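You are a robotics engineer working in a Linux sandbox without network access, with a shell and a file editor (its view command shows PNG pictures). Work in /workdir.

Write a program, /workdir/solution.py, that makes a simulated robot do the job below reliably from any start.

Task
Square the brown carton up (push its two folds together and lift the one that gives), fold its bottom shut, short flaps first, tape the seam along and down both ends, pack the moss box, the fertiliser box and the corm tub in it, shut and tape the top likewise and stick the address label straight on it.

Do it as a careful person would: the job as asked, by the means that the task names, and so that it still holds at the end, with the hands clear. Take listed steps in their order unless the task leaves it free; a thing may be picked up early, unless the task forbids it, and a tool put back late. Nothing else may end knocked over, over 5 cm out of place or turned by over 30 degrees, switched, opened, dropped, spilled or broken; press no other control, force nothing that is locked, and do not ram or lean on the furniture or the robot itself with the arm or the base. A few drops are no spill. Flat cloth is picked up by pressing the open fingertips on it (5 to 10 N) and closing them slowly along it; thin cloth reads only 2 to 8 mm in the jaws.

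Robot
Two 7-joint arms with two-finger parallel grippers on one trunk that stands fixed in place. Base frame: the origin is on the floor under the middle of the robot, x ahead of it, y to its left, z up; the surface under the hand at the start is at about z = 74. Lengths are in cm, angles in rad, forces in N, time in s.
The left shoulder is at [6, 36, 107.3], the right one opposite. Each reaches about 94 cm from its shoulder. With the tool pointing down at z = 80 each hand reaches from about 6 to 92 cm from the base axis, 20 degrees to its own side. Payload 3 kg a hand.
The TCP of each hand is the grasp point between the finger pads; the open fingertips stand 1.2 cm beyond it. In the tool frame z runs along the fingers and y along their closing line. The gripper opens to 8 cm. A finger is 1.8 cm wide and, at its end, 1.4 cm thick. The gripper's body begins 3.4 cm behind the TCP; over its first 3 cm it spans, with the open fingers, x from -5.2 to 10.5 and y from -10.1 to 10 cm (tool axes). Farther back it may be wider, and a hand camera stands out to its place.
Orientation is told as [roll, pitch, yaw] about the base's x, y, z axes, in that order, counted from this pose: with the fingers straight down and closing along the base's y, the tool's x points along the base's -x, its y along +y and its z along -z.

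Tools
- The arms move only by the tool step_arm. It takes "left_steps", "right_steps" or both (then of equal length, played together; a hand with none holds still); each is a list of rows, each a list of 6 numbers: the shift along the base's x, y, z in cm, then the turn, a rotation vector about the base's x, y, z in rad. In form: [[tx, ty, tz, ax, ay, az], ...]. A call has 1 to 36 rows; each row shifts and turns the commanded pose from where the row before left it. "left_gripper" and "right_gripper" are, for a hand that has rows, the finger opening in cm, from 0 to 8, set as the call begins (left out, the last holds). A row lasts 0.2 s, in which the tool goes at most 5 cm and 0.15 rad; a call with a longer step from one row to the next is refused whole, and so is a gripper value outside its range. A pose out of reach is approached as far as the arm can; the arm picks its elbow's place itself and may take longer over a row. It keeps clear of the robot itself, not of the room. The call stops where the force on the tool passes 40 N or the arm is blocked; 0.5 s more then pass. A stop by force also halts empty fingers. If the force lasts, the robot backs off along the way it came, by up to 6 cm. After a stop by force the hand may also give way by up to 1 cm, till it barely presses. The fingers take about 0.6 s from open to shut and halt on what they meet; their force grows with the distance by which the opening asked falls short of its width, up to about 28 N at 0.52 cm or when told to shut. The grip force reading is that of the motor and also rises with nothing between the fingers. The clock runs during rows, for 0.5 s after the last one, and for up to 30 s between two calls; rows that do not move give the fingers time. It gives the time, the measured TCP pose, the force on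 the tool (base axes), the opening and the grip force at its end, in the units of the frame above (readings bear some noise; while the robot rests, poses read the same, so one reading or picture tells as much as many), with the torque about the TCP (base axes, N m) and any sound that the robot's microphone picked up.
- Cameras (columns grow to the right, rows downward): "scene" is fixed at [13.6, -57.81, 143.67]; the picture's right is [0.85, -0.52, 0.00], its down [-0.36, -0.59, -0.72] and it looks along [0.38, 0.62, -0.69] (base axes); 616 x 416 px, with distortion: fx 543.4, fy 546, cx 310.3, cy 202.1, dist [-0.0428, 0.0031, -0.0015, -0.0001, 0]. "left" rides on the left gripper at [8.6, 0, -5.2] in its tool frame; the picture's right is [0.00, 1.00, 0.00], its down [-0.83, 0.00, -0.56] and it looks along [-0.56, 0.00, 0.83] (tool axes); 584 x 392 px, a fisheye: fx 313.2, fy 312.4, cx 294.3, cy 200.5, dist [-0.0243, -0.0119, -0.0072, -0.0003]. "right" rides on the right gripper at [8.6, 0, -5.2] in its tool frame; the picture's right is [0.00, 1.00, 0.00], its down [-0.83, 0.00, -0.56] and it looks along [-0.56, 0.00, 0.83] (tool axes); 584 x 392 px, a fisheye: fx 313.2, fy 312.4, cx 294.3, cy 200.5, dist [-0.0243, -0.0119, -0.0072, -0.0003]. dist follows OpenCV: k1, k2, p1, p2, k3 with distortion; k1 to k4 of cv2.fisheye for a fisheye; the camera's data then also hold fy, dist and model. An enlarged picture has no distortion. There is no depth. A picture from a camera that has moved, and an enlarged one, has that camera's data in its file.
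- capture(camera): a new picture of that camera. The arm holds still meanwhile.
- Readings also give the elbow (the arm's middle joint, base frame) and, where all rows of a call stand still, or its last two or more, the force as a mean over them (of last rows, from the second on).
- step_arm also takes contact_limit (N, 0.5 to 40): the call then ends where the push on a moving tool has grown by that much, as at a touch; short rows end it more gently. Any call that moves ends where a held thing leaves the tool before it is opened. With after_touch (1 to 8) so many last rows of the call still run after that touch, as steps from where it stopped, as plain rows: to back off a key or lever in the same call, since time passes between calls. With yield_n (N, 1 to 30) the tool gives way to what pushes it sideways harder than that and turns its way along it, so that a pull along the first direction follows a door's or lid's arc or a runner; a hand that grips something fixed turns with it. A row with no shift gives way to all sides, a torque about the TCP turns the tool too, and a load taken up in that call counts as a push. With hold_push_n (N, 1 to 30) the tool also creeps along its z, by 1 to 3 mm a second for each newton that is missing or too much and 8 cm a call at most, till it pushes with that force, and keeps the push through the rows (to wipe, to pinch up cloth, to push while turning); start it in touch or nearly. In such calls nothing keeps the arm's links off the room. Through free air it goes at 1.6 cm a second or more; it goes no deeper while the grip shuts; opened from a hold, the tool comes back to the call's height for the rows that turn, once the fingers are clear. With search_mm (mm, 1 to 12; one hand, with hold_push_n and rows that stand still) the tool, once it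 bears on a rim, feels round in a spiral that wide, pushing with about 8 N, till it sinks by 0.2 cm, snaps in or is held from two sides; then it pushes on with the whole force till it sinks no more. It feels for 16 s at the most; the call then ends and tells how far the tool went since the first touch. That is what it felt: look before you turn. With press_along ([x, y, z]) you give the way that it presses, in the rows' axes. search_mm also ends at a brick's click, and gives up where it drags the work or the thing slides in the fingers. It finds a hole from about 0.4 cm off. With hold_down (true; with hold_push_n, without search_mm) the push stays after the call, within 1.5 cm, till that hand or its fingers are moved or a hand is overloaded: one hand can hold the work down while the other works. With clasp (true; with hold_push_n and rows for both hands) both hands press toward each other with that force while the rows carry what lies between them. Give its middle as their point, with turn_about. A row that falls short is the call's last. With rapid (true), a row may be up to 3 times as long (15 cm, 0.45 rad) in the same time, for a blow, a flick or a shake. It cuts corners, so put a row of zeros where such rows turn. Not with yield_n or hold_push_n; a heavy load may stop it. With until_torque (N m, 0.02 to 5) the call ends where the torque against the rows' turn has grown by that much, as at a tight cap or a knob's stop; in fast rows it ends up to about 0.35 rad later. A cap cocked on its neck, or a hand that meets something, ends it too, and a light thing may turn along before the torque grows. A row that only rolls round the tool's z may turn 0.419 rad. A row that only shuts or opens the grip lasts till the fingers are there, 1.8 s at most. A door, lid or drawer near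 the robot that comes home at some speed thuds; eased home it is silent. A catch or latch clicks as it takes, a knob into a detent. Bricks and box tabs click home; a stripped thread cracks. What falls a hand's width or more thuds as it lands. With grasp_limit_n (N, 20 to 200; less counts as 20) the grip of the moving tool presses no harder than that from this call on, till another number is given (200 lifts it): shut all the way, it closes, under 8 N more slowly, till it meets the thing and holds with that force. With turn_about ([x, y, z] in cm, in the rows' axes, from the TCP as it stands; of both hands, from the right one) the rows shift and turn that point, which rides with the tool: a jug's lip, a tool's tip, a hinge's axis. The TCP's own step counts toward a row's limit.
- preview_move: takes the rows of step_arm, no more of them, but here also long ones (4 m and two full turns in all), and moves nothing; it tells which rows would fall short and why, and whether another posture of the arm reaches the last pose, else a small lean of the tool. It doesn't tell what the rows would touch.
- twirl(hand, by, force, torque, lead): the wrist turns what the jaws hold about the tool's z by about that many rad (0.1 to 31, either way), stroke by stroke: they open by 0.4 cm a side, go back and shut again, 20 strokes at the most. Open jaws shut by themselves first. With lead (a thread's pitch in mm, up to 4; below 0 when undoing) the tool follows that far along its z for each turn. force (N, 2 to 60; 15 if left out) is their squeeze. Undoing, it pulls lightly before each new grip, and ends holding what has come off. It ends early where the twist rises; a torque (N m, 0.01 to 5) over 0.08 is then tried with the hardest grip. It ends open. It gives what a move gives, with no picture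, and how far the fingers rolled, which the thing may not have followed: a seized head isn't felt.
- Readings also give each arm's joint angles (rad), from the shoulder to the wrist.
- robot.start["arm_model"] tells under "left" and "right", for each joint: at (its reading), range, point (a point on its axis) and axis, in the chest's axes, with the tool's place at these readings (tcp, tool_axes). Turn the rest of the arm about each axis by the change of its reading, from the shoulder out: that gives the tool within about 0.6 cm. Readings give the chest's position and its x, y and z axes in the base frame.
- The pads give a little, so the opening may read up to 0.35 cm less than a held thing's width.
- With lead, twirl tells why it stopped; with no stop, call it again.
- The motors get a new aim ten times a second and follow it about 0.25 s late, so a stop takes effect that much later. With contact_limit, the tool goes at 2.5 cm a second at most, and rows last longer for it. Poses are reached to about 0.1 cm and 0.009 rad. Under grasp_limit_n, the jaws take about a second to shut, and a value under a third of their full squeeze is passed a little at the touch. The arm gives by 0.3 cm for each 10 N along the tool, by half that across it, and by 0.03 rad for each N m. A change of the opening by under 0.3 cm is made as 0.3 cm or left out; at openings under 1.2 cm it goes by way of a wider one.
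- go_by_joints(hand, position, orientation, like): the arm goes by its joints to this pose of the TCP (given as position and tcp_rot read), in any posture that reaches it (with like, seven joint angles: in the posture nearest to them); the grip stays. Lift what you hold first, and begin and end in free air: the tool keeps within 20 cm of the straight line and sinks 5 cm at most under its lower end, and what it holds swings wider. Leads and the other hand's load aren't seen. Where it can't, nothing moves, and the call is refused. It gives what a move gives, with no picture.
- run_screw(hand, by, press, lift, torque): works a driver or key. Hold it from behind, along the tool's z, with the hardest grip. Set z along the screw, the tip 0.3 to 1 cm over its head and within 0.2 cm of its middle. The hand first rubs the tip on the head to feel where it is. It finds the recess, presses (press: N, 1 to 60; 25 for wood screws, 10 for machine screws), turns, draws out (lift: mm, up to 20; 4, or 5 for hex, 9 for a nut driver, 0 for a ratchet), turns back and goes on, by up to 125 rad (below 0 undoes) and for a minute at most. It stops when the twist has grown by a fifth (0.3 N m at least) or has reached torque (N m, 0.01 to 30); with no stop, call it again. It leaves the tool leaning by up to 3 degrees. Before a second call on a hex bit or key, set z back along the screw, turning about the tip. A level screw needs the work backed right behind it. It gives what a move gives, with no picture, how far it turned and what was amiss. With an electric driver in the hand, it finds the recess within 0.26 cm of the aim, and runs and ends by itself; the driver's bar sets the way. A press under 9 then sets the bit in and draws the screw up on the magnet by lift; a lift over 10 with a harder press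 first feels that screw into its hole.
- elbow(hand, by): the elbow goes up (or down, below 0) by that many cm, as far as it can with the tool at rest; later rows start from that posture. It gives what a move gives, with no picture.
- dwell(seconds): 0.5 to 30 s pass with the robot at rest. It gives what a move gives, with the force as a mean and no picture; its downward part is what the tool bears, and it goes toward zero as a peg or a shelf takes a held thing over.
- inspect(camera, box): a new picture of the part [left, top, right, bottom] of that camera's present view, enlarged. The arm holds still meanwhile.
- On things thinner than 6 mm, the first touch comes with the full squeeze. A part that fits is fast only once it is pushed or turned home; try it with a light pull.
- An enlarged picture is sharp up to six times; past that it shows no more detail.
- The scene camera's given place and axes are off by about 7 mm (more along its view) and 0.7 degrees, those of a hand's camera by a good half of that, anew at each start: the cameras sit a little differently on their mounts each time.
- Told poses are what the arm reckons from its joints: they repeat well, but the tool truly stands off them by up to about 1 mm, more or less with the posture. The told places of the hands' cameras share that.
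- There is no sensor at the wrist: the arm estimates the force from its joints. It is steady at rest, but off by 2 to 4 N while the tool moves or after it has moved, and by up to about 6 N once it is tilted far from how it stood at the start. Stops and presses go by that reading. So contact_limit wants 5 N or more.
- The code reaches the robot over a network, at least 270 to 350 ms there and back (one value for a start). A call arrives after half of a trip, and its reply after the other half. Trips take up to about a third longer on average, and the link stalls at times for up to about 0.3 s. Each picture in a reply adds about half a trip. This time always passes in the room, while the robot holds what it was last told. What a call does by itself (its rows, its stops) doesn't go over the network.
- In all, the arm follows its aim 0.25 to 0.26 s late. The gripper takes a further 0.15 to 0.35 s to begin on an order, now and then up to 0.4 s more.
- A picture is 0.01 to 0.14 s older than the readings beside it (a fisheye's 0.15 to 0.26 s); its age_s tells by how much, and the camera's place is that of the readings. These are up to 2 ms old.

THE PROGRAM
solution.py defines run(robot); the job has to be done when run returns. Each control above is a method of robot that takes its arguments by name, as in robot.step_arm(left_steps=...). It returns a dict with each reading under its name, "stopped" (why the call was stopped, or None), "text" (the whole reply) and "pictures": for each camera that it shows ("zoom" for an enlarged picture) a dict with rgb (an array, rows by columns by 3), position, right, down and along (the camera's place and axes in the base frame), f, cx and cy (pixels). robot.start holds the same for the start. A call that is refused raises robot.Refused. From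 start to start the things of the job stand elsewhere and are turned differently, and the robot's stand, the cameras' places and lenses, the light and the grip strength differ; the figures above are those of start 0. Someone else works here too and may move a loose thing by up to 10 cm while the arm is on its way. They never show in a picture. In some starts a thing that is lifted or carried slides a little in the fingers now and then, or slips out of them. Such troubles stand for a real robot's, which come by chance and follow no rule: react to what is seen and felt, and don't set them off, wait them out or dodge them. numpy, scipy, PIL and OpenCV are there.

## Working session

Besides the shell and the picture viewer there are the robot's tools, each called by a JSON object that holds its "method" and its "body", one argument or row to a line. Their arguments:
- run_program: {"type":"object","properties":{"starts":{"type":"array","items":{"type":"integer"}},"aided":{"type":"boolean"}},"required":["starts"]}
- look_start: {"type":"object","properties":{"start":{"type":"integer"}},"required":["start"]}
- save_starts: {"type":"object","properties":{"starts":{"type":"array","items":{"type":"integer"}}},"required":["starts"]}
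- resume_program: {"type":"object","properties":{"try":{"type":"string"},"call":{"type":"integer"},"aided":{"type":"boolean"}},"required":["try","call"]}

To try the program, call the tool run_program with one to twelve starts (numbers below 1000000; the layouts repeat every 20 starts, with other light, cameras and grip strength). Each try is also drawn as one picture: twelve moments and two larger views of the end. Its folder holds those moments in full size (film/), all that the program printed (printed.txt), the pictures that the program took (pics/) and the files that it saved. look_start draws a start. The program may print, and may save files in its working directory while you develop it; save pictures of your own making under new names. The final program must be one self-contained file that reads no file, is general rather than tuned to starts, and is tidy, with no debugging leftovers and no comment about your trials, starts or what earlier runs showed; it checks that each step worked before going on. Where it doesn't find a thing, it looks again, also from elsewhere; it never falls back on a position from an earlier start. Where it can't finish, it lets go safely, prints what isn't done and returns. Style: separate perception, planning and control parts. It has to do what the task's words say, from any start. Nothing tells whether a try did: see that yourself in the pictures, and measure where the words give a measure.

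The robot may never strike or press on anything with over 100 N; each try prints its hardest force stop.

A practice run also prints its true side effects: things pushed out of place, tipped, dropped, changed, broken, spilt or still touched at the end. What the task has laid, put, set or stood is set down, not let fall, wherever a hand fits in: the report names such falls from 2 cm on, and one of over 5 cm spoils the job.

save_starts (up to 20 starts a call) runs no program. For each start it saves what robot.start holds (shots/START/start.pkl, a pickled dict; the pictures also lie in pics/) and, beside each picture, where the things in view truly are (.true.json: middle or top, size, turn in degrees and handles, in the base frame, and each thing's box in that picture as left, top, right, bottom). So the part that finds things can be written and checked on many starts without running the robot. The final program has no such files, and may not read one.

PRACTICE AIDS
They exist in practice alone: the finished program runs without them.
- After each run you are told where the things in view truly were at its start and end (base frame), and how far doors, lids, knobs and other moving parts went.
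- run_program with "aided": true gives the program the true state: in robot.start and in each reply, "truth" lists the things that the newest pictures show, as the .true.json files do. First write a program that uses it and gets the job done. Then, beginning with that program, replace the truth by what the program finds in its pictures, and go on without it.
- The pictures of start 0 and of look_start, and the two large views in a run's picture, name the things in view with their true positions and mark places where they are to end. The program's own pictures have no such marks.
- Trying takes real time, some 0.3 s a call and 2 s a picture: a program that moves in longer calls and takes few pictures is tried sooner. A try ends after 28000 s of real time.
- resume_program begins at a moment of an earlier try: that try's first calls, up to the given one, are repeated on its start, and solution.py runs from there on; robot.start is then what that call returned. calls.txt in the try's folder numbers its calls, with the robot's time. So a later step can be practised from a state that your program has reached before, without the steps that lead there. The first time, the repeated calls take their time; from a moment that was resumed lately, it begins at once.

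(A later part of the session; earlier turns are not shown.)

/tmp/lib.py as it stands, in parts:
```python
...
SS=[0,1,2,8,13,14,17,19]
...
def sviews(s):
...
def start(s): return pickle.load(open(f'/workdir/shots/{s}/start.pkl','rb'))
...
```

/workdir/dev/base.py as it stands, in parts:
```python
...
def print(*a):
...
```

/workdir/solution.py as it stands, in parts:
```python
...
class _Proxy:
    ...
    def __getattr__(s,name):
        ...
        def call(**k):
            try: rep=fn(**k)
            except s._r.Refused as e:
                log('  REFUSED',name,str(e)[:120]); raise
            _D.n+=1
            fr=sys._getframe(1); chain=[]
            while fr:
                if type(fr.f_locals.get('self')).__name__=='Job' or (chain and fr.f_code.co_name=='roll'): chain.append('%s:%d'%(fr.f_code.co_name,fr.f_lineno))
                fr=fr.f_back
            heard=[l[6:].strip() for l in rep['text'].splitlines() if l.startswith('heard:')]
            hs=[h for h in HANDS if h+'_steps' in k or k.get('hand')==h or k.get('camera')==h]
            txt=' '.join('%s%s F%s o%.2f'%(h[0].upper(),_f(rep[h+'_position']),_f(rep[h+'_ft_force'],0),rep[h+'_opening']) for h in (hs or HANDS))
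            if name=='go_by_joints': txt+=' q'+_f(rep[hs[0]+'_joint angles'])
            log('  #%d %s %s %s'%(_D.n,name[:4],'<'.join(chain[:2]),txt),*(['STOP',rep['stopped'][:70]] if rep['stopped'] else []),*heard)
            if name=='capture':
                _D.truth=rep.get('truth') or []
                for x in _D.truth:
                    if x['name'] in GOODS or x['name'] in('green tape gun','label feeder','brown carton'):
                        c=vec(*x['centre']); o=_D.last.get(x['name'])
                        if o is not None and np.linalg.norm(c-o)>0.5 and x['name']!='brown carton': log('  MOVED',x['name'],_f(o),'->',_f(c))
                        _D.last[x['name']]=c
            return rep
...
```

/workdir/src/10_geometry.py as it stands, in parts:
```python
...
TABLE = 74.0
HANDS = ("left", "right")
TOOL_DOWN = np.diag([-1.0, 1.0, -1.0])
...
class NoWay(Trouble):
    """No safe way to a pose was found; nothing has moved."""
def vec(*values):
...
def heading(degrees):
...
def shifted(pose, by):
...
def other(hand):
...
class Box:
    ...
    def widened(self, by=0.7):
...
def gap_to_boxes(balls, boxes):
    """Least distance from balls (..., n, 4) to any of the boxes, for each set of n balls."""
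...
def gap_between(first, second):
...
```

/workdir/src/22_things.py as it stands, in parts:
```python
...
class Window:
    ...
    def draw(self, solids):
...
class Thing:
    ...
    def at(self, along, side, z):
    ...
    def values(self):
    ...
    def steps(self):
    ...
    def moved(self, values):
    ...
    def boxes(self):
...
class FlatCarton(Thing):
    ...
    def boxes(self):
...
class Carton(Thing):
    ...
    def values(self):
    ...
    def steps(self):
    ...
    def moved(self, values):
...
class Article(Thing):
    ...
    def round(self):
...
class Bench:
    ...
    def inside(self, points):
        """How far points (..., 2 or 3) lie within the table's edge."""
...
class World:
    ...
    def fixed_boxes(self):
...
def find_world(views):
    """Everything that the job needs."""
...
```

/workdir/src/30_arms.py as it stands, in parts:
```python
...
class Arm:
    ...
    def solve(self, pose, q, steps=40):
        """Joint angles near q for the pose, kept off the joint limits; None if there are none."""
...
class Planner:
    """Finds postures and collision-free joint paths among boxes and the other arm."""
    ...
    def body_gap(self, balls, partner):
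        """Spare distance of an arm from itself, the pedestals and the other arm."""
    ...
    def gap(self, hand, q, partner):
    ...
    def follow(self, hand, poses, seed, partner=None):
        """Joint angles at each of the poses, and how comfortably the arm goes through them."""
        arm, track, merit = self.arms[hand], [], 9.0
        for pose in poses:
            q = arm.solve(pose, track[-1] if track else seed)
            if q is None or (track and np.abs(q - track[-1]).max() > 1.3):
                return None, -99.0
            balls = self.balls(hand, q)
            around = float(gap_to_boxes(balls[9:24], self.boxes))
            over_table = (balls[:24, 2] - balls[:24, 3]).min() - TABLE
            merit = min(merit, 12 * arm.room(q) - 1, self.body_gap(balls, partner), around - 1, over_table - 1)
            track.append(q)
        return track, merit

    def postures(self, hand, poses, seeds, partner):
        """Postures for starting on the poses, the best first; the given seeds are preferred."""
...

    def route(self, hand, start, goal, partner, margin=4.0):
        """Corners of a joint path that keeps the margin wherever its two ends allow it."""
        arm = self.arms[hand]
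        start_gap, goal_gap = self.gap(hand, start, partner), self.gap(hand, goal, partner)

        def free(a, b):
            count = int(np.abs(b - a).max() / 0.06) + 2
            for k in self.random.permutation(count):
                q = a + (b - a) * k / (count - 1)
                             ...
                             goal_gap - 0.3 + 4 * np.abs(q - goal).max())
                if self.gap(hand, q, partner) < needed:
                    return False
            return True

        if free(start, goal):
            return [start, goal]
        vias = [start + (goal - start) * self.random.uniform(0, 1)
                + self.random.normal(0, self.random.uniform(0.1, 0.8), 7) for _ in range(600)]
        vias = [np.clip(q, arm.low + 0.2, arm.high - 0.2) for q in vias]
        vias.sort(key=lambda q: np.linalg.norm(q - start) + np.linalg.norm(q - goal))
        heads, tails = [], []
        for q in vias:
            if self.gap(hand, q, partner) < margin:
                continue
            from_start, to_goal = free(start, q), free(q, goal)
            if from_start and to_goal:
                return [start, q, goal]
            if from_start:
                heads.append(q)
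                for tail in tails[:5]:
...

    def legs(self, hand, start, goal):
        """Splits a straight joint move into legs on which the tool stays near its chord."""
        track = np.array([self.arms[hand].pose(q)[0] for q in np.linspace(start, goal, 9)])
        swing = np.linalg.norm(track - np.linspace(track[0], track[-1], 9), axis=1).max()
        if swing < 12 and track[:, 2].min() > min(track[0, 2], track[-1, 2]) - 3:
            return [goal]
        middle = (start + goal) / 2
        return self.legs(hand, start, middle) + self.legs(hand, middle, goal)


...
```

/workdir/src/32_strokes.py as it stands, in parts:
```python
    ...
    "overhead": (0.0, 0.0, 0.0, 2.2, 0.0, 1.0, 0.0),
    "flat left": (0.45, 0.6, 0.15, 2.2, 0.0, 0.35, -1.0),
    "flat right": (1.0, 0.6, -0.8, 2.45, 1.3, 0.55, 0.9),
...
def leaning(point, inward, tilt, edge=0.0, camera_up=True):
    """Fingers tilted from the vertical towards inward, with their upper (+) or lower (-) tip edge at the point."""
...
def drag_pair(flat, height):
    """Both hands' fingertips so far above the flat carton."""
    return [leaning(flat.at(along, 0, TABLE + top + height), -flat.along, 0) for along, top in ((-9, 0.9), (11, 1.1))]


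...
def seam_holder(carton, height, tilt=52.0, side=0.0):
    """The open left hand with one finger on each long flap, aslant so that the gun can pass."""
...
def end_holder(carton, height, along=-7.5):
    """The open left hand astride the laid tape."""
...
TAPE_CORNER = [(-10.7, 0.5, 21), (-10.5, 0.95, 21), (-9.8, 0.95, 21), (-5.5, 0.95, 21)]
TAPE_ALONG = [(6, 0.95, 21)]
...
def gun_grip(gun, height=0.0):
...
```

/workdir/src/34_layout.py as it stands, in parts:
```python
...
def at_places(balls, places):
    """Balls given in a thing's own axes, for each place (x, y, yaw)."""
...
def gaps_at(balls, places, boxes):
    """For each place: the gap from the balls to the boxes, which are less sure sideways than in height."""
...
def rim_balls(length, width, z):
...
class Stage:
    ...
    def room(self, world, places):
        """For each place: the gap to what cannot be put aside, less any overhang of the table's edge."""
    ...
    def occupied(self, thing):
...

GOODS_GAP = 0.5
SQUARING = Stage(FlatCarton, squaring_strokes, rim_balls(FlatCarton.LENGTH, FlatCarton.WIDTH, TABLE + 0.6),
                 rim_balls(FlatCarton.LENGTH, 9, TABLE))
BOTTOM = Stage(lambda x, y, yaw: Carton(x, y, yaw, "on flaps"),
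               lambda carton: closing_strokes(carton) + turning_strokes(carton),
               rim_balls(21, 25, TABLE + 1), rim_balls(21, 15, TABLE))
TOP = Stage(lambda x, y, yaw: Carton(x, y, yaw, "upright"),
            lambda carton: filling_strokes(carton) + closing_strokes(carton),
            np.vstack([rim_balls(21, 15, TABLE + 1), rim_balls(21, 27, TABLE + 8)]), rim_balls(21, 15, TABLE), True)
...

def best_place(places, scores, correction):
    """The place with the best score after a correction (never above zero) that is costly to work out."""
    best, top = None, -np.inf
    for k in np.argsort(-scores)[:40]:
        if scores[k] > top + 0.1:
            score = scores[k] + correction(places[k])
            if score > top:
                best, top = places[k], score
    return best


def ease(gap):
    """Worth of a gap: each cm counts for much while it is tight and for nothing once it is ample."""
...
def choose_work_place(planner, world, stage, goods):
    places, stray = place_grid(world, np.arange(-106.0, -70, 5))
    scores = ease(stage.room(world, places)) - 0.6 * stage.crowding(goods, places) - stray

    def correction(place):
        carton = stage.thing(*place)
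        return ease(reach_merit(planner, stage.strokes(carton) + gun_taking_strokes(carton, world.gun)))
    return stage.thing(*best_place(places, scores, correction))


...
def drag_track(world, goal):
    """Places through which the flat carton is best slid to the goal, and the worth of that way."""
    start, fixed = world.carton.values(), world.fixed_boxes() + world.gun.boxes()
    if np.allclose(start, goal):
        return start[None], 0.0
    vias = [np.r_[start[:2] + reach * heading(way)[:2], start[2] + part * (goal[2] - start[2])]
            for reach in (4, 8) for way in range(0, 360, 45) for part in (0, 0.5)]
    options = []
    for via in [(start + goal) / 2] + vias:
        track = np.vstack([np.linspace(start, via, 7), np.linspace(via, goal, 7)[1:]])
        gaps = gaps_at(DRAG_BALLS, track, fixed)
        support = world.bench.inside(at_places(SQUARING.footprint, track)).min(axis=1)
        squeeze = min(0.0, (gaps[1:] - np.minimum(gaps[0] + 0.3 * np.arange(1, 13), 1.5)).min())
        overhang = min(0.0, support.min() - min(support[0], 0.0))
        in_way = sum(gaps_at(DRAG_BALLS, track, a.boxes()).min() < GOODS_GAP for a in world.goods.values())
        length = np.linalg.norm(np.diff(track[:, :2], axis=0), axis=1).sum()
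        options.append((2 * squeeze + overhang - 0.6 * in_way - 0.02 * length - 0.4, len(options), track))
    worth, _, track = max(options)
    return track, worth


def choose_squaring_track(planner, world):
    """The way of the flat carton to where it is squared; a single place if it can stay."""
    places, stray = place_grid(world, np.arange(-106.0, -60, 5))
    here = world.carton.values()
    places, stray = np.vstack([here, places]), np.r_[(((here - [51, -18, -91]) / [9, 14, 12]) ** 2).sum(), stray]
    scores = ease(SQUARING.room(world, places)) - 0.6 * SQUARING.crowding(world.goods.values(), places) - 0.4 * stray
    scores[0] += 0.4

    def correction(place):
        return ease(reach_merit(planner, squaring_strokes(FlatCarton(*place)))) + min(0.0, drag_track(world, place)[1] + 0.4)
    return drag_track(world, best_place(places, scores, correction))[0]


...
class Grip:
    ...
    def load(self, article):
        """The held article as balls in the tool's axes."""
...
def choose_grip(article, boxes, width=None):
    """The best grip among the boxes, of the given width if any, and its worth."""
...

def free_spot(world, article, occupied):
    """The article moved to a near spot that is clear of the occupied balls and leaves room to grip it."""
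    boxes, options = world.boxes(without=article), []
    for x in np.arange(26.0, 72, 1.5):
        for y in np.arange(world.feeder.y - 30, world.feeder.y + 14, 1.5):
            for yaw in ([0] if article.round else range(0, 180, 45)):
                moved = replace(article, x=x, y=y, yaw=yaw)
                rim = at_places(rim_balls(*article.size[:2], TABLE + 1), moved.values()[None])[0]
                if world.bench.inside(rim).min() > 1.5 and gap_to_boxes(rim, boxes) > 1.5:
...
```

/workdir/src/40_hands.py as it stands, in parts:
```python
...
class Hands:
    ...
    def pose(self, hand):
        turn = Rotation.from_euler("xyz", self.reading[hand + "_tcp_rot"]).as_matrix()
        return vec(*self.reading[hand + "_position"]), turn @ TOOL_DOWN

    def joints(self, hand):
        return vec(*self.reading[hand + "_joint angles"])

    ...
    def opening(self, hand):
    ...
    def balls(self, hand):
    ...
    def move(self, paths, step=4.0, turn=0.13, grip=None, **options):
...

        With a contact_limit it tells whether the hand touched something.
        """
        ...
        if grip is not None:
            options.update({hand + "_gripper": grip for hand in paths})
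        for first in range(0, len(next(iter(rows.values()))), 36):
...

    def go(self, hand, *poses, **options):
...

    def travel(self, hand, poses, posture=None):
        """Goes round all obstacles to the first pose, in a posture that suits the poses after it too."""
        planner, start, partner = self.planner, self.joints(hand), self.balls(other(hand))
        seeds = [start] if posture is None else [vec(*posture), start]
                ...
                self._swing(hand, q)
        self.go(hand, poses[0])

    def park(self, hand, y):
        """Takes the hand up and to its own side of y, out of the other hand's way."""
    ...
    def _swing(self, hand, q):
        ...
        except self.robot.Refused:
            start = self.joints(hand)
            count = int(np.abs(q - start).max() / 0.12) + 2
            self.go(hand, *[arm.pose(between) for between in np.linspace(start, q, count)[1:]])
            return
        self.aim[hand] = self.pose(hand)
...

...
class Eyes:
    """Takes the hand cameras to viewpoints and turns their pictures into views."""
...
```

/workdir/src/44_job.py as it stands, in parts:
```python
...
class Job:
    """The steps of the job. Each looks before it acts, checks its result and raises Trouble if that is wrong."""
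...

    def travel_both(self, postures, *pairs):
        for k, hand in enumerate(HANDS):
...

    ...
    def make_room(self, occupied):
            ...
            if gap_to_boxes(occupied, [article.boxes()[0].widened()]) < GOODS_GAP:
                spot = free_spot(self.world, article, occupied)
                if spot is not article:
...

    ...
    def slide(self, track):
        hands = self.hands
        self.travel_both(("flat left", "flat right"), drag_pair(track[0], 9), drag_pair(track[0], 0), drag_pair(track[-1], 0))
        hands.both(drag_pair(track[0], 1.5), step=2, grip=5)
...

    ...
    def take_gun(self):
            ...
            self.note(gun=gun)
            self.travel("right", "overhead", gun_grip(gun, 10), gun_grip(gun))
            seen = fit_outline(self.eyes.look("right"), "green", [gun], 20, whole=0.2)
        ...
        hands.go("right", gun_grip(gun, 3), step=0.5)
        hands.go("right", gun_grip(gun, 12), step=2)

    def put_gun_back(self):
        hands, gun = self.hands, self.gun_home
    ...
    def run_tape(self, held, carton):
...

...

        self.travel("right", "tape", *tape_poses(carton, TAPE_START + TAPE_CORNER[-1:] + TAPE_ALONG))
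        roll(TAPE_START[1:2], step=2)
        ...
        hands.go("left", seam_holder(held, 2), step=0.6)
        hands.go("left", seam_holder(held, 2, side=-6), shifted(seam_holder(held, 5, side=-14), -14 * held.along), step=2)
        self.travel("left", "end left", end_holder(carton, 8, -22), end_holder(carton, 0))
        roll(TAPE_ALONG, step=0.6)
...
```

{"method": "run_program", "body": {
  "starts": [16,19],
  "aided": true
}}

```text
start 16: the program ran to its end; ended at 8 s after 5 calls; force stops 0; side effects: none; picture: runs/060_start16/film.png
truly, at the start (base frame, cm): brown carton middle [46.3, -8.7, 74.2], turned -107.0 degrees; moss box middle [50.7, 20.8, 76.0], turned -178.0 degrees; brown carton inside top [42.5, -7.5, 80.8], turned -107.0 degrees; fertiliser box middle [50.4, 8.2, 75.5], turned 41.0 degrees; corm tub middle [40.1, 19.6, 76.6], turned 119.0 degrees; address label middle [63.3, 18.0, 81.5], turned -85.0 degrees; brown carton back top flap middle [50.1, -23.4, 75.0], turned to 0.0 degrees (shut 90.0, open 0.0); brown carton right top flap middle [48.7, -26.6, 74.4], turned to -0.0 degrees (shut 90.0, open 0.0); brown carton back wall middle [42.6, -21.1, 75.0], turned to 178.0 degrees (shut 90.0, open 0.0); label feeder middle [67.2, 18.3, 77.7], turned -85.0 degrees; brown carton front top flap middle [53.9, -11.0, 74.2], turned to 0.0 degrees (shut 90.0, open 0.0); brown carton right wall middle [41.5, -24.5, 74.4], turned to 2.0 degrees (shut 90.0, open 0.0); brown carton left top flap middle [54.5, -7.5, 74.8], turned to 0.0 degrees (shut 90.0, open 0.0); green tape gun middle [51.8, -42.9, 76.9], turned 2.0 degrees; brown carton left wall middle [47.3, -5.3, 74.8], turned to 2.0 degrees (shut 90.0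, open 0.0); brown carton back bottom flap middle [35.0, -18.8, 75.0], turned to 0.0 degrees (shut 90.0, open 0.0)
truly, at the end (base frame, cm): moss box middle [50.7, 20.8, 76.0], turned -178.0 degrees; brown carton inside top [42.5, -7.5, 80.8], turned -107.0 degrees; fertiliser box middle [50.4, 8.2, 75.5], turned 41.0 degrees; corm tub middle [40.1, 19.6, 76.6], turned 119.0 degrees; address label middle [63.3, 18.0, 81.5], turned -85.0 degrees; brown carton left top flap middle [54.5, -7.5, 74.8], turned to 0.0 degrees (shut 90.0, open 0.0); brown carton left wall middle [47.3, -5.3, 74.8], turned to 2.0 degrees (shut 90.0, open 0.0); brown carton front top flap middle [53.9, -11.0, 74.2], turned to 0.0 degrees (shut 90.0, open 0.0); brown carton left bottom flap middle [40.1, -3.2, 74.8], turned to 0.0 degrees (shut 90.0, open 0.0); brown carton front bottom flap middle [38.8, -6.4, 74.2], turned to 0.0 degrees (shut 90.0, open 0.0); green tape gun middle [51.8, -42.9, 76.9], turned 2.0 degrees; brown carton back top flap middle [50.1, -23.4, 75.0], turned to 0.0 degrees (shut 90.0, open 0.0); carton leaflet middle [80.7, -12.3, 87.3], turned -92.0 degrees; brown carton back wall middle [42.6, -21.1, 75.0], turned to 178.0 degrees (shut 90.0, open 0.0); brown carton right wall middle [41.5, -24.5, 74.4], turned to 2.0 degrees (shut 90.0, open 0.0); brown carton right top flap middle [48.7, -26.6, 74.4], turned to -0.0 degrees (shut 90.0, open 0.0)
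truly, parts that move: brown carton back top flap turns from 90 (shut) to 0 (open) degrees: 0 at the start, 0 to 0 on the way, 0 at the end; brown carton right top flap turns from 90 (shut) to 0 (open) degrees: -0 at the start, -0 to -0 on the way, -0 at the end; brown carton back wall turns from 90 (shut) to 0 (open) degrees: 178 at the start, 178 to 178 on the way, 178 at the end; brown carton front top flap turns from 90 (shut) to 0 (open) degrees: 0 at the start, 0 to 0 on the way, 0 at the end; brown carton right wall turns from 90 (shut) to 0 (open) degrees: 2 at the start, 2 to 2 on the way, 2 at the end; brown carton left top flap turns from 90 (shut) to 0 (open) degrees: 0 at the start, 0 to 0 on the way, 0 at the end; brown carton left wall turns from 90 (shut) to 0 (open) degrees: 2 at the start, 2 to 2 on the way, 2 at the end; brown carton back bottom flap turns from 90 (shut) to 0 (open) degrees: 0 at the start, 0 to 0 on the way, 0 at the end

start 19: the program ran to its end; ended at 8 s after 5 calls; force stops 0; side effects: none; picture: runs/060_start19/film.png
truly, at the start (base frame, cm): brown carton middle [54.5, -12.6, 74.2], turned -89.0 degrees; moss box middle [44.6, 6.3, 76.0], turned -68.0 degrees; brown carton inside top [50.5, -12.6, 80.8], turned -89.0 degrees; fertiliser box middle [55.1, 5.7, 75.5], turned -96.0 degrees; corm tub middle [37.6, -10.2, 76.6], turned -108.0 degrees; address label middle [62.1, 8.6, 81.5], turned -101.0 degrees; brown carton back bottom flap middle [46.8, -25.7, 75.0], turned to 0.0 degrees (shut 90.0, open 0.0); brown carton right bottom flap middle [47.3, -29.2, 74.4], turned to -0.0 degrees (shut 90.0, open 0.0); brown carton back wall middle [54.7, -25.5, 75.0], turned to 178.0 degrees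 (shut 90.0, open 0.0); brown carton right wall middle [54.8, -29.1, 74.4], turned to 2.0 degrees (shut 90.0, open 0.0); brown carton front bottom flap middle [46.6, -12.7, 74.2], turned to 0.0 degrees (shut 90.0, open 0.0); label feeder middle [66.1, 7.8, 77.7], turned -101.0 degrees; brown carton left bottom flap middle [46.9, -9.2, 74.8], turned to 0.0 degrees (shut 90.0, open 0.0); brown carton back top flap middle [62.6, -25.4, 75.0], turned to 0.0 degrees (shut 90.0, open 0.0); brown carton left wall middle [54.4, -9.0, 74.8], turned to 2.0 degrees (shut 90.0, open 0.0); green tape gun middle [53.9, -43.3, 76.9], turned 17.0 degrees
truly, at the end (base frame, cm): moss box middle [44.6, 6.3, 76.0], turned -68.0 degrees; brown carton inside top [50.5, -12.6, 80.8], turned -89.0 degrees; fertiliser box middle [55.1, 5.7, 75.5], turned -96.0 degrees; corm tub middle [37.6, -10.2, 76.6], turned -108.0 degrees; address label middle [62.1, 8.6, 81.5], turned -101.0 degrees; brown carton left wall middle [54.4, -9.0, 74.8], turned to 2.0 degrees (shut 90.0, open 0.0); brown carton left bottom flap middle [46.9, -9.2, 74.8], turned to 0.0 degrees (shut 90.0, open 0.0); brown carton left top flap middle [61.9, -8.9, 74.8], turned to 0.0 degrees (shut 90.0, open 0.0); label feeder middle [66.1, 7.8, 77.7], turned -101.0 degrees; brown carton front bottom flap middle [46.6, -12.7, 74.2], turned to 0.0 degrees (shut 90.0, open 0.0); brown carton front top flap middle [62.4, -12.4, 74.2], turned to 0.0 degrees (shut 90.0, open 0.0); green tape gun middle [53.9, -43.3, 76.9], turned 17.0 degrees; brown carton right bottom flap middle [47.3, -29.2, 74.4], turned to -0.0 degrees (shut 90.0, open 0.0); brown carton back bottom flap middle [46.8, -25.7, 75.0], turned to 0.0 degrees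 (shut 90.0, open 0.0); brown carton back wall middle [54.7, -25.5, 75.0], turned to 178.0 degrees (shut 90.0, open 0.0); brown carton right wall middle [54.8, -29.1, 74.4], turned to 2.0 degrees (shut 90.0, open 0.0)
truly, parts that move: brown carton back bottom flap turns from 90 (shut) to 0 (open) degrees: 0 at the start, 0 to 0 on the way, 0 at the end; brown carton right bottom flap turns from 90 (shut) to 0 (open) degrees: -0 at the start, -0 to -0 on the way, -0 at the end; brown carton back wall turns from 90 (shut) to 0 (open) degrees: 178 at the start, 178 to 178 on the way, 178 at the end; brown carton right wall turns from 90 (shut) to 0 (open) degrees: 2 at the start, 2 to 2 on the way, 2 at the end; brown carton front bottom flap turns from 90 (shut) to 0 (open) degrees: 0 at the start, 0 to 0 on the way, 0 at the end; brown carton left bottom flap turns from 90 (shut) to 0 (open) degrees: 0 at the start, 0 to 0 on the way, 0 at the end; brown carton back top flap turns from 90 (shut) to 0 (open) degrees: 0 at the start, 0 to 0 on the way, 0 at the end; brown carton left wall turns from 90 (shut) to 0 (open) degrees: 2 at the start, 2 to 2 on the way, 2 at the end
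```

```bash
cd /workdir; cat runs/060_start16/log.txt | cut -c1-200
```

```text
STEP 0 look the bench over call 0 t=0
  #1 go_b survey:1690 R(41.4 -37.2 109.6) F(1 -1 0) o8.00 q(-0.0 -0.3 -0.0 2.3 0.0 1.6 -0.1)
  #2 step survey:1690 R(41.4 -37.2 109.6) F(1 -1 -1) o8.00
  #3 go_b survey:1690 L(53.2 -4.5 106.6) F(0 1 -2) o8.00 q(0.6 0.9 0.3 0.8 -0.1 2.2 0.3)
  #4 step survey:1690 L(53.2 -4.4 106.6) F(0 1 -2) o8.00
CRASH "solution.py", line 2164, in shoot
    sh=_shoot(s,hand); sh.n=_D.n; sh.truth=_D.truth
  File "solution.py", line 1608, in shoot
    picture = self.robot.capture(camera=hand)["pictures"][hand]
              ~~~~~~~~~~~~~~~~~~^^^^^^^^^^^^^
  File "solution.py", line 2150, in call
    txt=' '.join('%s%s F%s o%.2f'%(h[0].upper(),_f(rep[h+'_position']),_f(rep[h+'_ft_force'],0),rep[h+'_opening']) for h in (hs or HANDS))
  File "solution.py", line 2150, in <genexpr>
    txt=' '.join('%s%s F%s o%.2f'%(h[0].upper(),_f(rep[h+'_position']),_f(rep[h+'_ft_force'],0),rep[h+'_opening']) for h in (hs or HANDS))
                                                   ~~~^^^^^^^^^^^^^^^
KeyError: 'left_position'
```

```bash
cd /workdir; python3 - <<'E'
p='dev/tail.py'; s=open(p).read()
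s=s.replace("            txt=' '.join('%s%s F%s o%.2f'","            txt='' if name=='capture' else ' '.join('%s%s F%s o%.2f'").replace("if rep['stopped'] else []","if rep.get('stopped') else []").replace("rep['text'].splitlines()","rep.get('text','').splitlines()")
open(p,'w').write(s)
p='src/40_hands.py'; s=open(p).read()
s=s.replace('''        self.go(hand, poses[0])

    def park''','''        if np.linalg.norm(self.aim[hand][0] - poses[0][0]) > 0.8:
            self.go(hand, poses[0])

    def park''')
open(p,'w').write(s)
E
cat > dev/fake.py <<'E'
# kinematic dry run: python3 dev/fake.py starts...
exec(open('/workdir/dev/lib.py').read())
import multiprocessing as mp, traceback
def world_of(s):
    f=f'/tmp/w{s}.pkl'
    if not os.path.exists(f): pickle.dump(find_world(sviews(s)[0]),open(f,'wb'))
    return pickle.load(open(f,'rb'))
class Fake:
    class Refused(Exception): pass
    def __init__(s,st):
        s.start=st; s.P=Planner(st); s.q={h:vec(*st[h+'_joint angles']) for h in HANDS}; s.op={h:8. for h in HANDS}; s.n=0; s.rows=0
        s.cmd={h:s.P.arms[h].pose(s.q[h]) for h in HANDS}; s.out=[]; s.worst={}
    def rep(s,stopped=None):
        r=dict(stopped=stopped,text='heard: snap',t=0); s.n+=1
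        for h in HANDS:
            p,R=s.cmd[h]; r.update({h+'_position':p.copy(),h+'_tcp_rot':Rotation.from_matrix(R@TOOL_DOWN.T).as_euler('xyz'),h+'_joint angles':s.q[h],h+'_ft_force':[0,0,0],h+'_opening':s.op[h],h+'_moment':[0,0,0]})
        return r
    def where(s):
        fr=sys._getframe(1)
        while type(fr.f_locals.get('self')).__name__!='Job' or fr.f_code.co_name in('travel','travel_both','park','roll'): fr=fr.f_back
        return fr
    def check(s,hs):
        fr=s.where(); P=s.job.planner; W=s.job.world
        B={h:P.balls(h,s.q[h]) for h in HANDS}; g={'arms':gap_between(B['left'],B['right'])}
        for h in hs:
            g['room'+h[0]]=10*P.arms[h].room(s.q[h]); g['self'+h[0]]=P.body_gap(B[h],None)+1
            if W: g['fixed'+h[0]]=float(gap_to_boxes(B[h],W.fixed_boxes()+(W.gun.boxes() if W.gun and 'gun' not in fr.f_code.co_name else [])))+0.5
        for k,v in g.items():
            key=(fr.f_code.co_name,k)
            if v<s.worst.get(key,(1.5,))[0]: s.worst[key]=(v,fr.f_lineno)
    def step_arm(s,**k):
        hs=[h for h in HANDS if h+'_steps' in k]; fr=s.where(); name=fr.f_code.co_name
        rows=len(k[hs[0]+'_steps']); s.rows+=rows+4; stop=None
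        if name=='square' and k.get('contact_limit')==6: rows=1; stop='touch'
        for h in hs:
            if h+'_gripper' in k:
                s.op[h]=k[h+'_gripper']
                if s.op[h]==0: s.op[h]=fr.f_locals['grip'].width if name=='take' else 2.2 if h=='right' else 0.3
                s.job.planner.opening[h]=s.op[h]
        for i in range(rows):
            for h in hs:
                r=vec(*k[h+'_steps'][i]); p,R=s.cmd[h]; s.cmd[h]=p+r[:3],Rotation.from_rotvec(r[3:]).as_matrix()@R
                if i%3==0 or i==rows-1:
                    q=s.P.arms[h].solve(s.cmd[h],s.q[h],12)
                    if q is None: s.worst[name,'IK'+h[0]]=(-9,fr.f_lineno)
                    else: s.q[h]=q
            if i%3==0 or i==rows-1: s.check(hs)
        return s.rep(stop)
    def go_by_joints(s,hand,position,orientation,like):
        s.rows+=15; s.q[hand]=vec(*like); s.cmd[hand]=s.P.arms[hand].pose(s.q[hand]); return s.rep()
    def dwell(s,seconds): s.rows+=5*seconds; return s.rep()
    def capture(s,camera): s.n+=1; return dict(pictures={camera:None})
class FV:
    def hide(s,b): pass
Eyes._view=lambda s,shot:FV()
find_mounts=lambda s:None; table_tints=lambda s:None
_fw=find_world
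def dry(s):
    global find_world,fit_outline,find_gun,coloured_share
    W=WORLDS[s]; find_world=lambda v:W
    fit_outline=lambda v,c,g,*a,**k:g[0] if v else None; find_gun=lambda v,near:near; coloured_share=lambda *a:1.0
    r=Fake(start(s)); job=r.job=Job(r); o='%d:'%s; t0=time.time()
    for name,step in job.steps():
        try: step()
        except Exception as e:
            o+=' FAIL %s: %s @%s'%(name,repr(e),[(f.name,f.lineno) for f in traceback.extract_tb(e.__traceback__)][1:5]); break
    o+=' calls %d robot %.0fs cpu %.0fs '%(r.n,r.rows*.2,time.time()-t0)+' '.join('%s/%s %.1f@%d'%(*k,*v) for k,v in r.worst.items())
    return o
if __name__=='__main__':
    ss=[int(a) for a in sys.argv[1:]] or SS
    del find_mounts,table_tints; exec(open('/workdir/src/20_cameras.py').read())
    WORLDS={s:world_of(s) for s in ss}; find_mounts=lambda s:None; table_tints=lambda s:None
    with mp.Pool(2) as p:
        for o in p.map(dry,ss,1): print(o)
E
export OMP_NUM_THREADS=1 OPENBLAS_NUM_THREADS=1; python3 dev/fake.py
```

```text
0: FAIL shut and tape the bottom: NoWay('no way found for the right arm') @[('tape', 412), ('run_tape', 378), ('travel', 26), ('travel', 100)] calls 147 robot 341s cpu 9s slide/arms -0.9@173
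1: FAIL shut and tape the bottom: NoWay('no way found for the right arm') @[('tape', 412), ('run_tape', 378), ('travel', 26), ('travel', 100)] calls 171 robot 386s cpu 25s slide/arms -1.1@173
2: FAIL shut and tape the bottom: NoWay('no way found for the right arm') @[('tape', 412), ('run_tape', 378), ('travel', 26), ('travel', 100)] calls 175 robot 396s cpu 30s fold_long_flaps/rooml 1.1@326 take_gun/roomr 0.6@358 take_gun/IKr -9.0@359
8: FAIL shut and tape the bottom: NoWay('no way found for the right arm') @[('tape', 412), ('run_tape', 378), ('travel', 26), ('travel', 100)] calls 179 robot 408s cpu 27s set_down/rooml 0.6@130 slide/arms 0.4@173 fold_long_flaps/rooml 1.2@326
13: FAIL shut and tape the bottom: NoWay('no way found for the right arm') @[('tape', 412), ('run_tape', 378), ('travel', 26), ('travel', 100)] calls 157 robot 359s cpu 18s set_down/fixedl 0.1@130 slide/arms -1.2@173
14: FAIL make room: NoWay('no way found for the right arm') @[('lay_out', 160), ('slide', 165), ('travel_both', 30), ('travel', 26)] calls 55 robot 100s cpu 19s 
17: FAIL shut and tape the bottom: NoWay('no way found for the right arm') @[('tape', 412), ('run_tape', 378), ('travel', 26), ('travel', 100)] calls 162 robot 374s cpu 25s set_down/fixedl 1.5@131 let_go_of/fixedl 1.5@122 slide/arms 1.0@173 fold_long_flaps/rooml 1.0@326
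19: FAIL make room: NoWay('no way found for the left arm') @[('lay_out', 154), ('make_room', 142), ('set_down', 129), ('travel', 26)] calls 29 robot 47s cpu 12s 
```

```bash
cd /workdir; python3 - <<'E'
p='src/44_job.py'; s=open(p).read()
s=s.replace("TAPE_START + TAPE_CORNER[-1:] + TAPE_ALONG))","TAPE_START + TAPE_CORNER[-1:]))")
s=s.replace("gun_grip(gun, 12), step=2)\n\n    def put_gun","gun_grip(gun, 9), step=2)\n\n    def put_gun").replace("gun_grip(gun, 12)","gun_grip(gun, 9)").replace("gun_grip(gun, 10)","gun_grip(gun, 9)")
open(p,'w').write(s)
p='dev/fake.py'; s=open(p).read()
s=s.replace("""[1:5]); break""","""[1:5])
            if isinstance(e,NoWay):
                tb=e.__traceback__
                while tb.tb_next: tb=tb.tb_next
                L=tb.tb_frame.f_locals; P=job.planner; h=L['hand']; o+='\\n   goal %s start gap %.1f'%(L['poses'][0][0],P.gap(h,L['start'],L['partner']))
                for q in P.postures(h,L['poses'],L['seeds'],L['partner'])[:2] or [P.arms[h].solve(L['poses'][0],L['seeds'][0])]:
                    if q is not None: b=P.balls(h,q); o+='\\n   q%s body %.1f boxes %s merit %.1f\\n'%(q,P.body_gap(b,L['partner']),np.array([gap_to_boxes(b[9:],[x]) for x in P.boxes]).round(),P.follow(h,L['poses'],q,L['partner'])[1])
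            break""")
s=s.replace("""        for k,v in g.items():""","""        if g['arms']<1.5:
            a,c=B['left'],B['right']; d=np.linalg.norm(a[:,None,:3]-c[None,:,:3],axis=2)-a[:,None,3]-c[None,:,3]; s.pair=np.unravel_index(d.argmin(),d.shape); g['arms%d-%d'%tuple(x//4*4 for x in s.pair)]=g.pop('arms')
        for k,v in g.items():""")
open(p,'w').write(s)
E
export OMP_NUM_THREADS=1 OPENBLAS_NUM_THREADS=1; python3 dev/fake.py
```

```text
0: FAIL shut and tape the bottom: NoWay('no way found for the left arm') @[('tape', 412), ('run_tape', 386), ('travel', 26), ('travel', 100)]
   goal [45.39  8.66 99.33] start gap 5.5
   q[ 0.2  -0.15  0.23  2.55  1.28  0.82  1.01] body 5.4 boxes [31. 64. 18. 17. 14. 21. 36. 21. 21. 22. 21. 19.] merit -5.2
 calls 159 robot 374s cpu 12s slide/arms20-16 -0.9@173 run_tape/rooml 1.3@385
1: FAIL shut and tape the bottom: NoWay('no way found for the left arm') @[('tape', 412), ('run_tape', 386), ('travel', 26), ('travel', 100)]
   goal [47.94  2.55 99.33] start gap 5.4
   q[ 0.29 -0.02  0.29  2.42  1.37  0.66  1.09] body 5.4 boxes [35. 69. 23. 22. 14. 21. 36. 21. 21. 22. 21. 21.] merit -5.2
 calls 180 robot 411s cpu 18s slide/arms20-16 -1.1@173
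2: FAIL shut and tape the bottom: NoWay('no way found for the left arm') @[('tape', 412), ('run_tape', 386), ('travel', 26), ('travel', 100)]
   goal [35.94 10.85 99.33] start gap 4.5
   q[ 0.24 -0.49  0.3   2.87  1.44  0.8   1.05] body 4.5 boxes [35. 67. 18. 17. 14. 21. 36. 21. 21. 21. 29. 27.] merit -5.2
 calls 185 robot 423s cpu 26s fold_long_flaps/rooml 1.1@326 run_tape/selfl 1.0@385 run_tape/rooml 0.6@385 run_tape/IKl -9.0@385
8: FAIL shut and tape the bottom: NoWay('no way found for the left arm') @[('tape', 412), ('run_tape', 386), ('travel', 26), ('travel', 100)]
   goal [43.44 17.72 99.33] start gap 4.5
   q[ 0.08 -0.31  0.14  2.72  1.22  0.91  0.97] body 5.4 boxes [32. 69. 18. 17. 14. 21. 36. 21. 21. 21. 26. 20.] merit -5.2
 calls 189 robot 435s cpu 19s set_down/rooml 0.6@130 slide/arms20-16 0.4@173 fold_long_flaps/rooml 1.2@326 run_tape/rooml 1.1@385 run_tape/IKl -9.0@385
13: FAIL shut and tape the bottom: NoWay('no way found for the left arm') @[('tape', 412), ('run_tape', 386), ('travel', 26), ('travel', 100)]
   goal [51.39 12.29 99.33] start gap 5.5
   q[ 0.14 -0.02  0.15  2.41  1.16  0.9   1.  ] body 5.4 boxes [36. 77. 19. 18. 14. 21. 36. 21. 21. 20. 21. 19.] merit -5.2
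 calls 165 robot 380s cpu 12s set_down/fixedl 0.1@130 slide/arms20-16 -1.2@173
14: FAIL make room: NoWay('no way found for the right arm') @[('lay_out', 160), ('slide', 165), ('travel_both', 30), ('travel', 26)]
   goal [ 48.07 -38.67  85.3 ] start gap 12.6
   q[ 1.26  0.3  -1.22  2.63  0.62  0.49  0.45] body -2.9 boxes [15. 23. 24. 26. 14.  9.  7.  7. 14.  9. 34. 15. 32.] merit -9.0
 calls 55 robot 100s cpu 19s 
17: FAIL shut and tape the bottom: NoWay('no way found for the right arm') @[('tape', 410), ('travel', 26), ('travel', 100)]
   goal [ 52.  -47.6 112. ] start gap 2.9
   q[-0.1  -0.41 -0.15  2.45  0.01  0.81 -0.24] body 11.8 boxes [24. 16. 60. 63. 32. 54. 39. 42. 39. 73. 70. 55.] merit 6.0
 calls 160 robot 367s cpu 20s set_down/fixedl 1.5@131 let_go_of/fixedl 1.5@122 slide/arms20-16 1.0@173 fold_long_flaps/rooml 1.0@326
19: FAIL make room: NoWay('no way found for the left arm') @[('lay_out', 154), ('make_room', 142), ('set_down', 129), ('travel', 26)]
   goal [ 71.   -11.75  86.9 ] start gap 7.3
   q[ 0.55  1.28  0.27  0.55 -0.26  1.33 -0.88] body 8.6 boxes [10. 40.  8. 12. 34. 23. 23. 22. 24.  8. 17. 24.] merit -99.0
 calls 29 robot 47s cpu 10s 
```

```bash
cd /workdir; python3 - <<'E'
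p='src/30_arms.py'; s=open(p).read()
s=s.replace('''            merit = min(merit, 12 * arm.room(q) - 1, self.body_gap(balls, partner), around - 1, over_table - 1)
''','''            merit = min(merit, 12 * arm.room(q) - 1, self.body_gap(balls, None), around - 1, over_table - 1)
            if partner is not None:
                merit = min(merit, max(gap_between(balls, partner) - 2, 0.0 if track else -99.0))
''')
s=s.replace('''    def route(self, hand, start, goal, partner, margin=4.0):''','''    def route(self, hand, start, goal, partner, margin):''')
s=s.replace('''        vias = [np.clip(q, arm.low + 0.2, arm.high - 0.2) for q in vias]
''','''        vias = [np.clip(q, arm.low + 0.2, arm.high - 0.2) for q in vias]
        raised = [arm.solve(shifted(arm.pose(q), up * Z), q) for q in (start, goal) for up in (6, 12, 20)]
        vias += [q for q in raised if q is not None]
''').replace("for _ in range(600)]","for _ in range(400)]")
s=s.replace('''    def legs(self''','''    def way(self, hand, start, poses, seeds, partner):
        """Joint angles to go through to the first pose, in a posture that suits the poses after it too."""
        for goal in self.postures(hand, poses, seeds, partner)[:3]:
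            for margin in (4.0, 2.0) if self.gap(hand, goal, partner) > -0.5 else ():
                corners = self.route(hand, start, goal, partner, margin)
                if corners:
                    return [q for a, b in zip(corners, corners[1:]) for q in self.legs(hand, a, b)]
        raise NoWay("no way found for the %s arm" % hand)

    def legs(self''')
open(p,'w').write(s)
p='src/40_hands.py'; s=open(p).read()
a=s.index('        planner, start, partner = self.planner'); b=s.index("        if np.linalg.norm(self.aim[hand][0] - poses[0][0]) > 0.8")
s=s[:a]+'''        start = self.joints(hand)
        for q in self.planner.way(hand, start, poses, [vec(*posture), start], self.balls(other(hand))):
            self._swing(hand, q)
'''+s[b:]
s=s.replace("poses, posture=None):","poses, posture):")
open(p,'w').write(s)
p='src/32_strokes.py'; s=open(p).read()
s=s.replace('''    return [leaning(flat.at(along, 0, TABLE + top + height), -flat.along, 0) for along, top in ((-9, 0.9), (11, 1.1))]''','''    camera_side = heading(flat.yaw + 225)
    return [leaning(flat.at(along, 0, TABLE + top + height), camera_side, 0) for along, top in ((-11, 0.9), (11, 1.1))]''')
s=s.replace('''    "flat left":''','''    "slide left": (0.45, 0.6, 0.15, 2.2, 0.0, 0.35, -0.3),
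    "slide right": (0.2, 0.5, 0.1, 2.3, 0.0, 0.3, 1.0),
    "flat left":''')
open(p,'w').write(s)
p='src/44_job.py'; s=open(p).read()
s=s.replace('''self.travel_both(("flat left", "flat right"), drag_pair''','''self.travel_both(("slide left", "slide right"), drag_pair''')
s=s.replace("end_holder(carton, 8, -22), end_holder(carton, 0))","end_holder(carton, 8, -22), end_holder(carton, 0))")
s=s.replace('''        hands.go("left", seam_holder(held, 2, side=-6), shifted(seam_holder(held, 5, side=-14), -14 * held.along), step=2)''','''        hands.go("left", seam_holder(held, 2.5, side=-5), step=2)''')
open(p,'w').write(s)
p='src/34_layout.py'; s=open(p).read()
s=s.replace("0.6 * stage.crowding","CROWDING * stage.crowding").replace("0.6 * SQUARING.crowding","CROWDING * SQUARING.crowding").replace("0.6 * in_way","0.5 * CROWDING * in_way")
s=s.replace("GOODS_GAP = 0.5","GOODS_GAP, CROWDING = 0.5, 1.0")
s=s.replace("def best_place(places, scores, correction):","def best_place(places, scores, correction, trials=40):").replace("[:40]:\n        if scores","[:trials]:\n        if scores")
a=s.index("def free_spot")
s=s[:a]+'''def free_spot(planner, world, article, occupied):
    """The article moved to a near spot that is clear of the occupied balls and leaves room to grip it."""
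    boxes, shoulder = world.boxes(without=article), planner.arms["left"].points[0]
    xs, ys = np.arange(26.0, 76), np.arange(world.feeder.y - 32, world.feeder.y + 14)
    places = np.stack(np.meshgrid(xs, ys, [0] if article.round else np.arange(0, 180, 30)), -1).reshape(-1, 3)
    rim = rim_balls(*article.size[:2], TABLE + 1)
    places = places[(world.bench.inside(at_places(rim, places)).min(axis=1) > 1.0) & (gaps_at(rim, places, boxes) > 0.5)
                    & (np.linalg.norm(places[:, :2] - shoulder[:2], axis=1) < 73)]
    low = occupied[occupied[:, 2] - occupied[:, 3] < article.top + 2]
    gaps = np.array([gap_to_boxes(low, [article.moved(place).boxes()[0].widened()]) for place in places])
    if len(places) == 0 or gaps.max() < GOODS_GAP:
        return article
    scores = ease(2 * gaps) - np.linalg.norm(places[:, :2] - article.values()[:2], axis=1) / 40
    return article.moved(best_place(places, scores, lambda place: choose_grip(article.moved(place), boxes)[1], 300))
'''
open(p,'w').write(s)
p='src/44_job.py'; s=open(p).read()
s=s.replace("free_spot(self.world,","free_spot(self.planner, self.world,")
open(p,'w').write(s)
p='dev/fake.py'; s=open(p).read()
s=s.replace("L=tb.tb_frame.f_locals; P=job.planner;","L=tb.tb_frame.f_locals; P=job.planner;")
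s=s.replace("        try: step()\n","        try:\n            step()\n            if name=='make room': draw(s,W,job)\n")
s=s.replace("def dry(s):",'''def draw(s,W,job):
    im=np.full((330,500,3),255,np.uint8); px=lambda p:np.c_[(35-p[:,1])*5,(88-p[:,0])*5].astype(np.int32)
    cv2.polylines(im,[px(W.bench.outline)],True,(0,0,0))
    def bx(b,c): cv2.polylines(im,[cv2.convexHull(px(b.corners()[b.corners()[:,2]<b.corners()[:,2].min()+.1]))],True,c)
    for b in W.boxes(): bx(b,(150,150,150))
    for b in job.world.carton.boxes(): bx(b,(0,0,255))
    for st,c in((BOTTOM,(255,0,0)),(TOP,(0,160,0))): bx(job.places[st].boxes()[0],c)
    for a in job.world.goods.values(): bx(a.boxes()[0],(255,0,255))
    cv2.putText(im,str(s),(5,20),0,.6,(0,0,0)); cv2.imwrite('/tmp/lay%d.png'%s,im)
def dry(s):''')
open(p,'w').write(s)
E
export OMP_NUM_THREADS=1 OPENBLAS_NUM_THREADS=1; python3 dev/fake.py; python3 dev/tile.py /tmp/a.png 4 0.7 /tmp/lay{0,1,2,8,13,14,17,19}.png
```

```text
0: calls 446 robot 1061s cpu 17s put_gun_back/fixedr 1.5@365 take_label/fixedl 0.5@428 stick_label/arms48-48 -1.7@442
1: FAIL shut and tape the bottom: NoWay('no way found for the left arm') @[('tape', 412), ('run_tape', 386), ('travel', 26), ('travel', 94)]
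   goal [47.94  2.55 99.33] start gap 2.9
   q[ 0.29 -0.02  0.29  2.42  1.37  0.66  1.09] body 5.4 boxes [35. 69. 23. 22. 14. 21. 36. 21. 21. 22. 21. 20.] merit 0.0

   q[ 0.3  -0.02  0.27  2.42  1.37  0.66  1.09] body 5.4 boxes [35. 69. 23. 22. 14. 21. 36. 21. 21. 22. 21. 20.] merit 0.0
 calls 180 robot 409s cpu 19s 
2: FAIL shut and tape the bottom: NoWay('no way found for the left arm') @[('tape', 412), ('run_tape', 386), ('travel', 26), ('travel', 94)]
   goal [35.94 10.85 99.33] start gap 0.8
   q[ 0.24 -0.49  0.3   2.87  1.44  0.8   1.05] body 4.5 boxes [35. 67. 18. 17. 14. 21. 36. 21. 21. 21. 27. 20.] merit 0.0

   q[ 0.22 -0.49  0.32  2.87  1.44  0.81  1.05] body 4.5 boxes [35. 67. 18. 17. 14. 21. 36. 21. 21. 21. 27. 20.] merit 0.0
 calls 181 robot 409s cpu 24s set_down/fixedl 0.4@130 fold_long_flaps/rooml 1.1@326 take_gun/arms40-12 -0.7@352 take_gun/roomr 0.6@359
8: FAIL shut and tape the bottom: NoWay('no way found for the left arm') @[('tape', 412), ('run_tape', 386), ('travel', 26), ('travel', 94)]
   goal [43.44 17.72 99.33] start gap 2.9
   q[ 0.08 -0.31  0.14  2.72  1.22  0.91  0.97] body 5.4 boxes [32. 69. 18. 17. 14. 21. 36. 21. 21. 21. 21. 20.] merit 0.0

   q[ 0.17 -0.31  0.06  2.72  1.2   0.89  0.98] body 5.4 boxes [32. 69. 18. 17. 14. 21. 36. 21. 21. 21. 21. 20.] merit 0.0
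 calls 171 robot 394s cpu 20s set_down/rooml 0.7@130 slide/roomr 1.4@166 fold_long_flaps/rooml 1.2@326
13: calls 453 robot 1070s cpu 26s set_down/fixedl 0.1@130 take/fixedl -0.7@116 take_label/fixedl 0.5@428 stick_label/arms48-48 -1.7@442
14: FAIL shut and tape the bottom: NoWay('no way found for the left arm') @[('tape', 401), ('fold_long_flaps', 325), ('travel', 26), ('travel', 94)]
   goal [ 23.22 -16.71 103.31] start gap 0.9
   q[ 2.64  1.11 -1.49  1.87  0.22  1.34  1.64] body -2.0 boxes [50. 42. 34. 33. 41. 39. 37. 37. 45. 14. 10. 24. 24. 22. 29. 36. 29. 40.] merit -2.0
 calls 148 robot 335s cpu 14s set_down/fixedl 0.9@130 let_go_of/fixedl 0.9@122 slide/fixedr 0.2@172 slide/roomr 1.2@174
17: FAIL shut and tape the bottom: NoWay('no way found for the left arm') @[('tape', 412), ('run_tape', 386), ('travel', 26), ('travel', 94)]
   goal [38.94 14.67 99.33] start gap 2.9
   q[ 0.14 -0.43  0.22  2.83  1.32  0.87  1.01] body 5.4 boxes [38. 64. 19. 18. 14. 21. 36. 21. 21. 21. 22. 19.] merit 0.0

   q[ 0.16 -0.43  0.2   2.83  1.32  0.86  1.01] body 5.4 boxes [38. 64. 19. 18. 14. 21. 36. 21. 21. 21. 22. 19.] merit 0.0
 calls 160 robot 379s cpu 18s fold_long_flaps/rooml 1.0@326
19: FAIL shut and tape the bottom: NoWay('no way found for the left arm') @[('tape', 412), ('run_tape', 386), ('travel', 26), ('travel', 94)]
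   goal [45.39 12.09 99.33] start gap 2.9
   q[ 0.15 -0.18  0.19  2.59  1.23  0.88  0.98] body 5.4 boxes [40. 69. 20. 19. 14. 21. 36. 21. 21. 20. 22. 27.] merit 0.0

   q[ 0.11 -0.18  0.23  2.59  1.24  0.89  0.98] body 5.4 boxes [40. 69. 20. 19. 14. 21. 36. 21. 21. 20. 22. 27.] merit 0.0
 calls 155 robot 363s cpu 24s 
```

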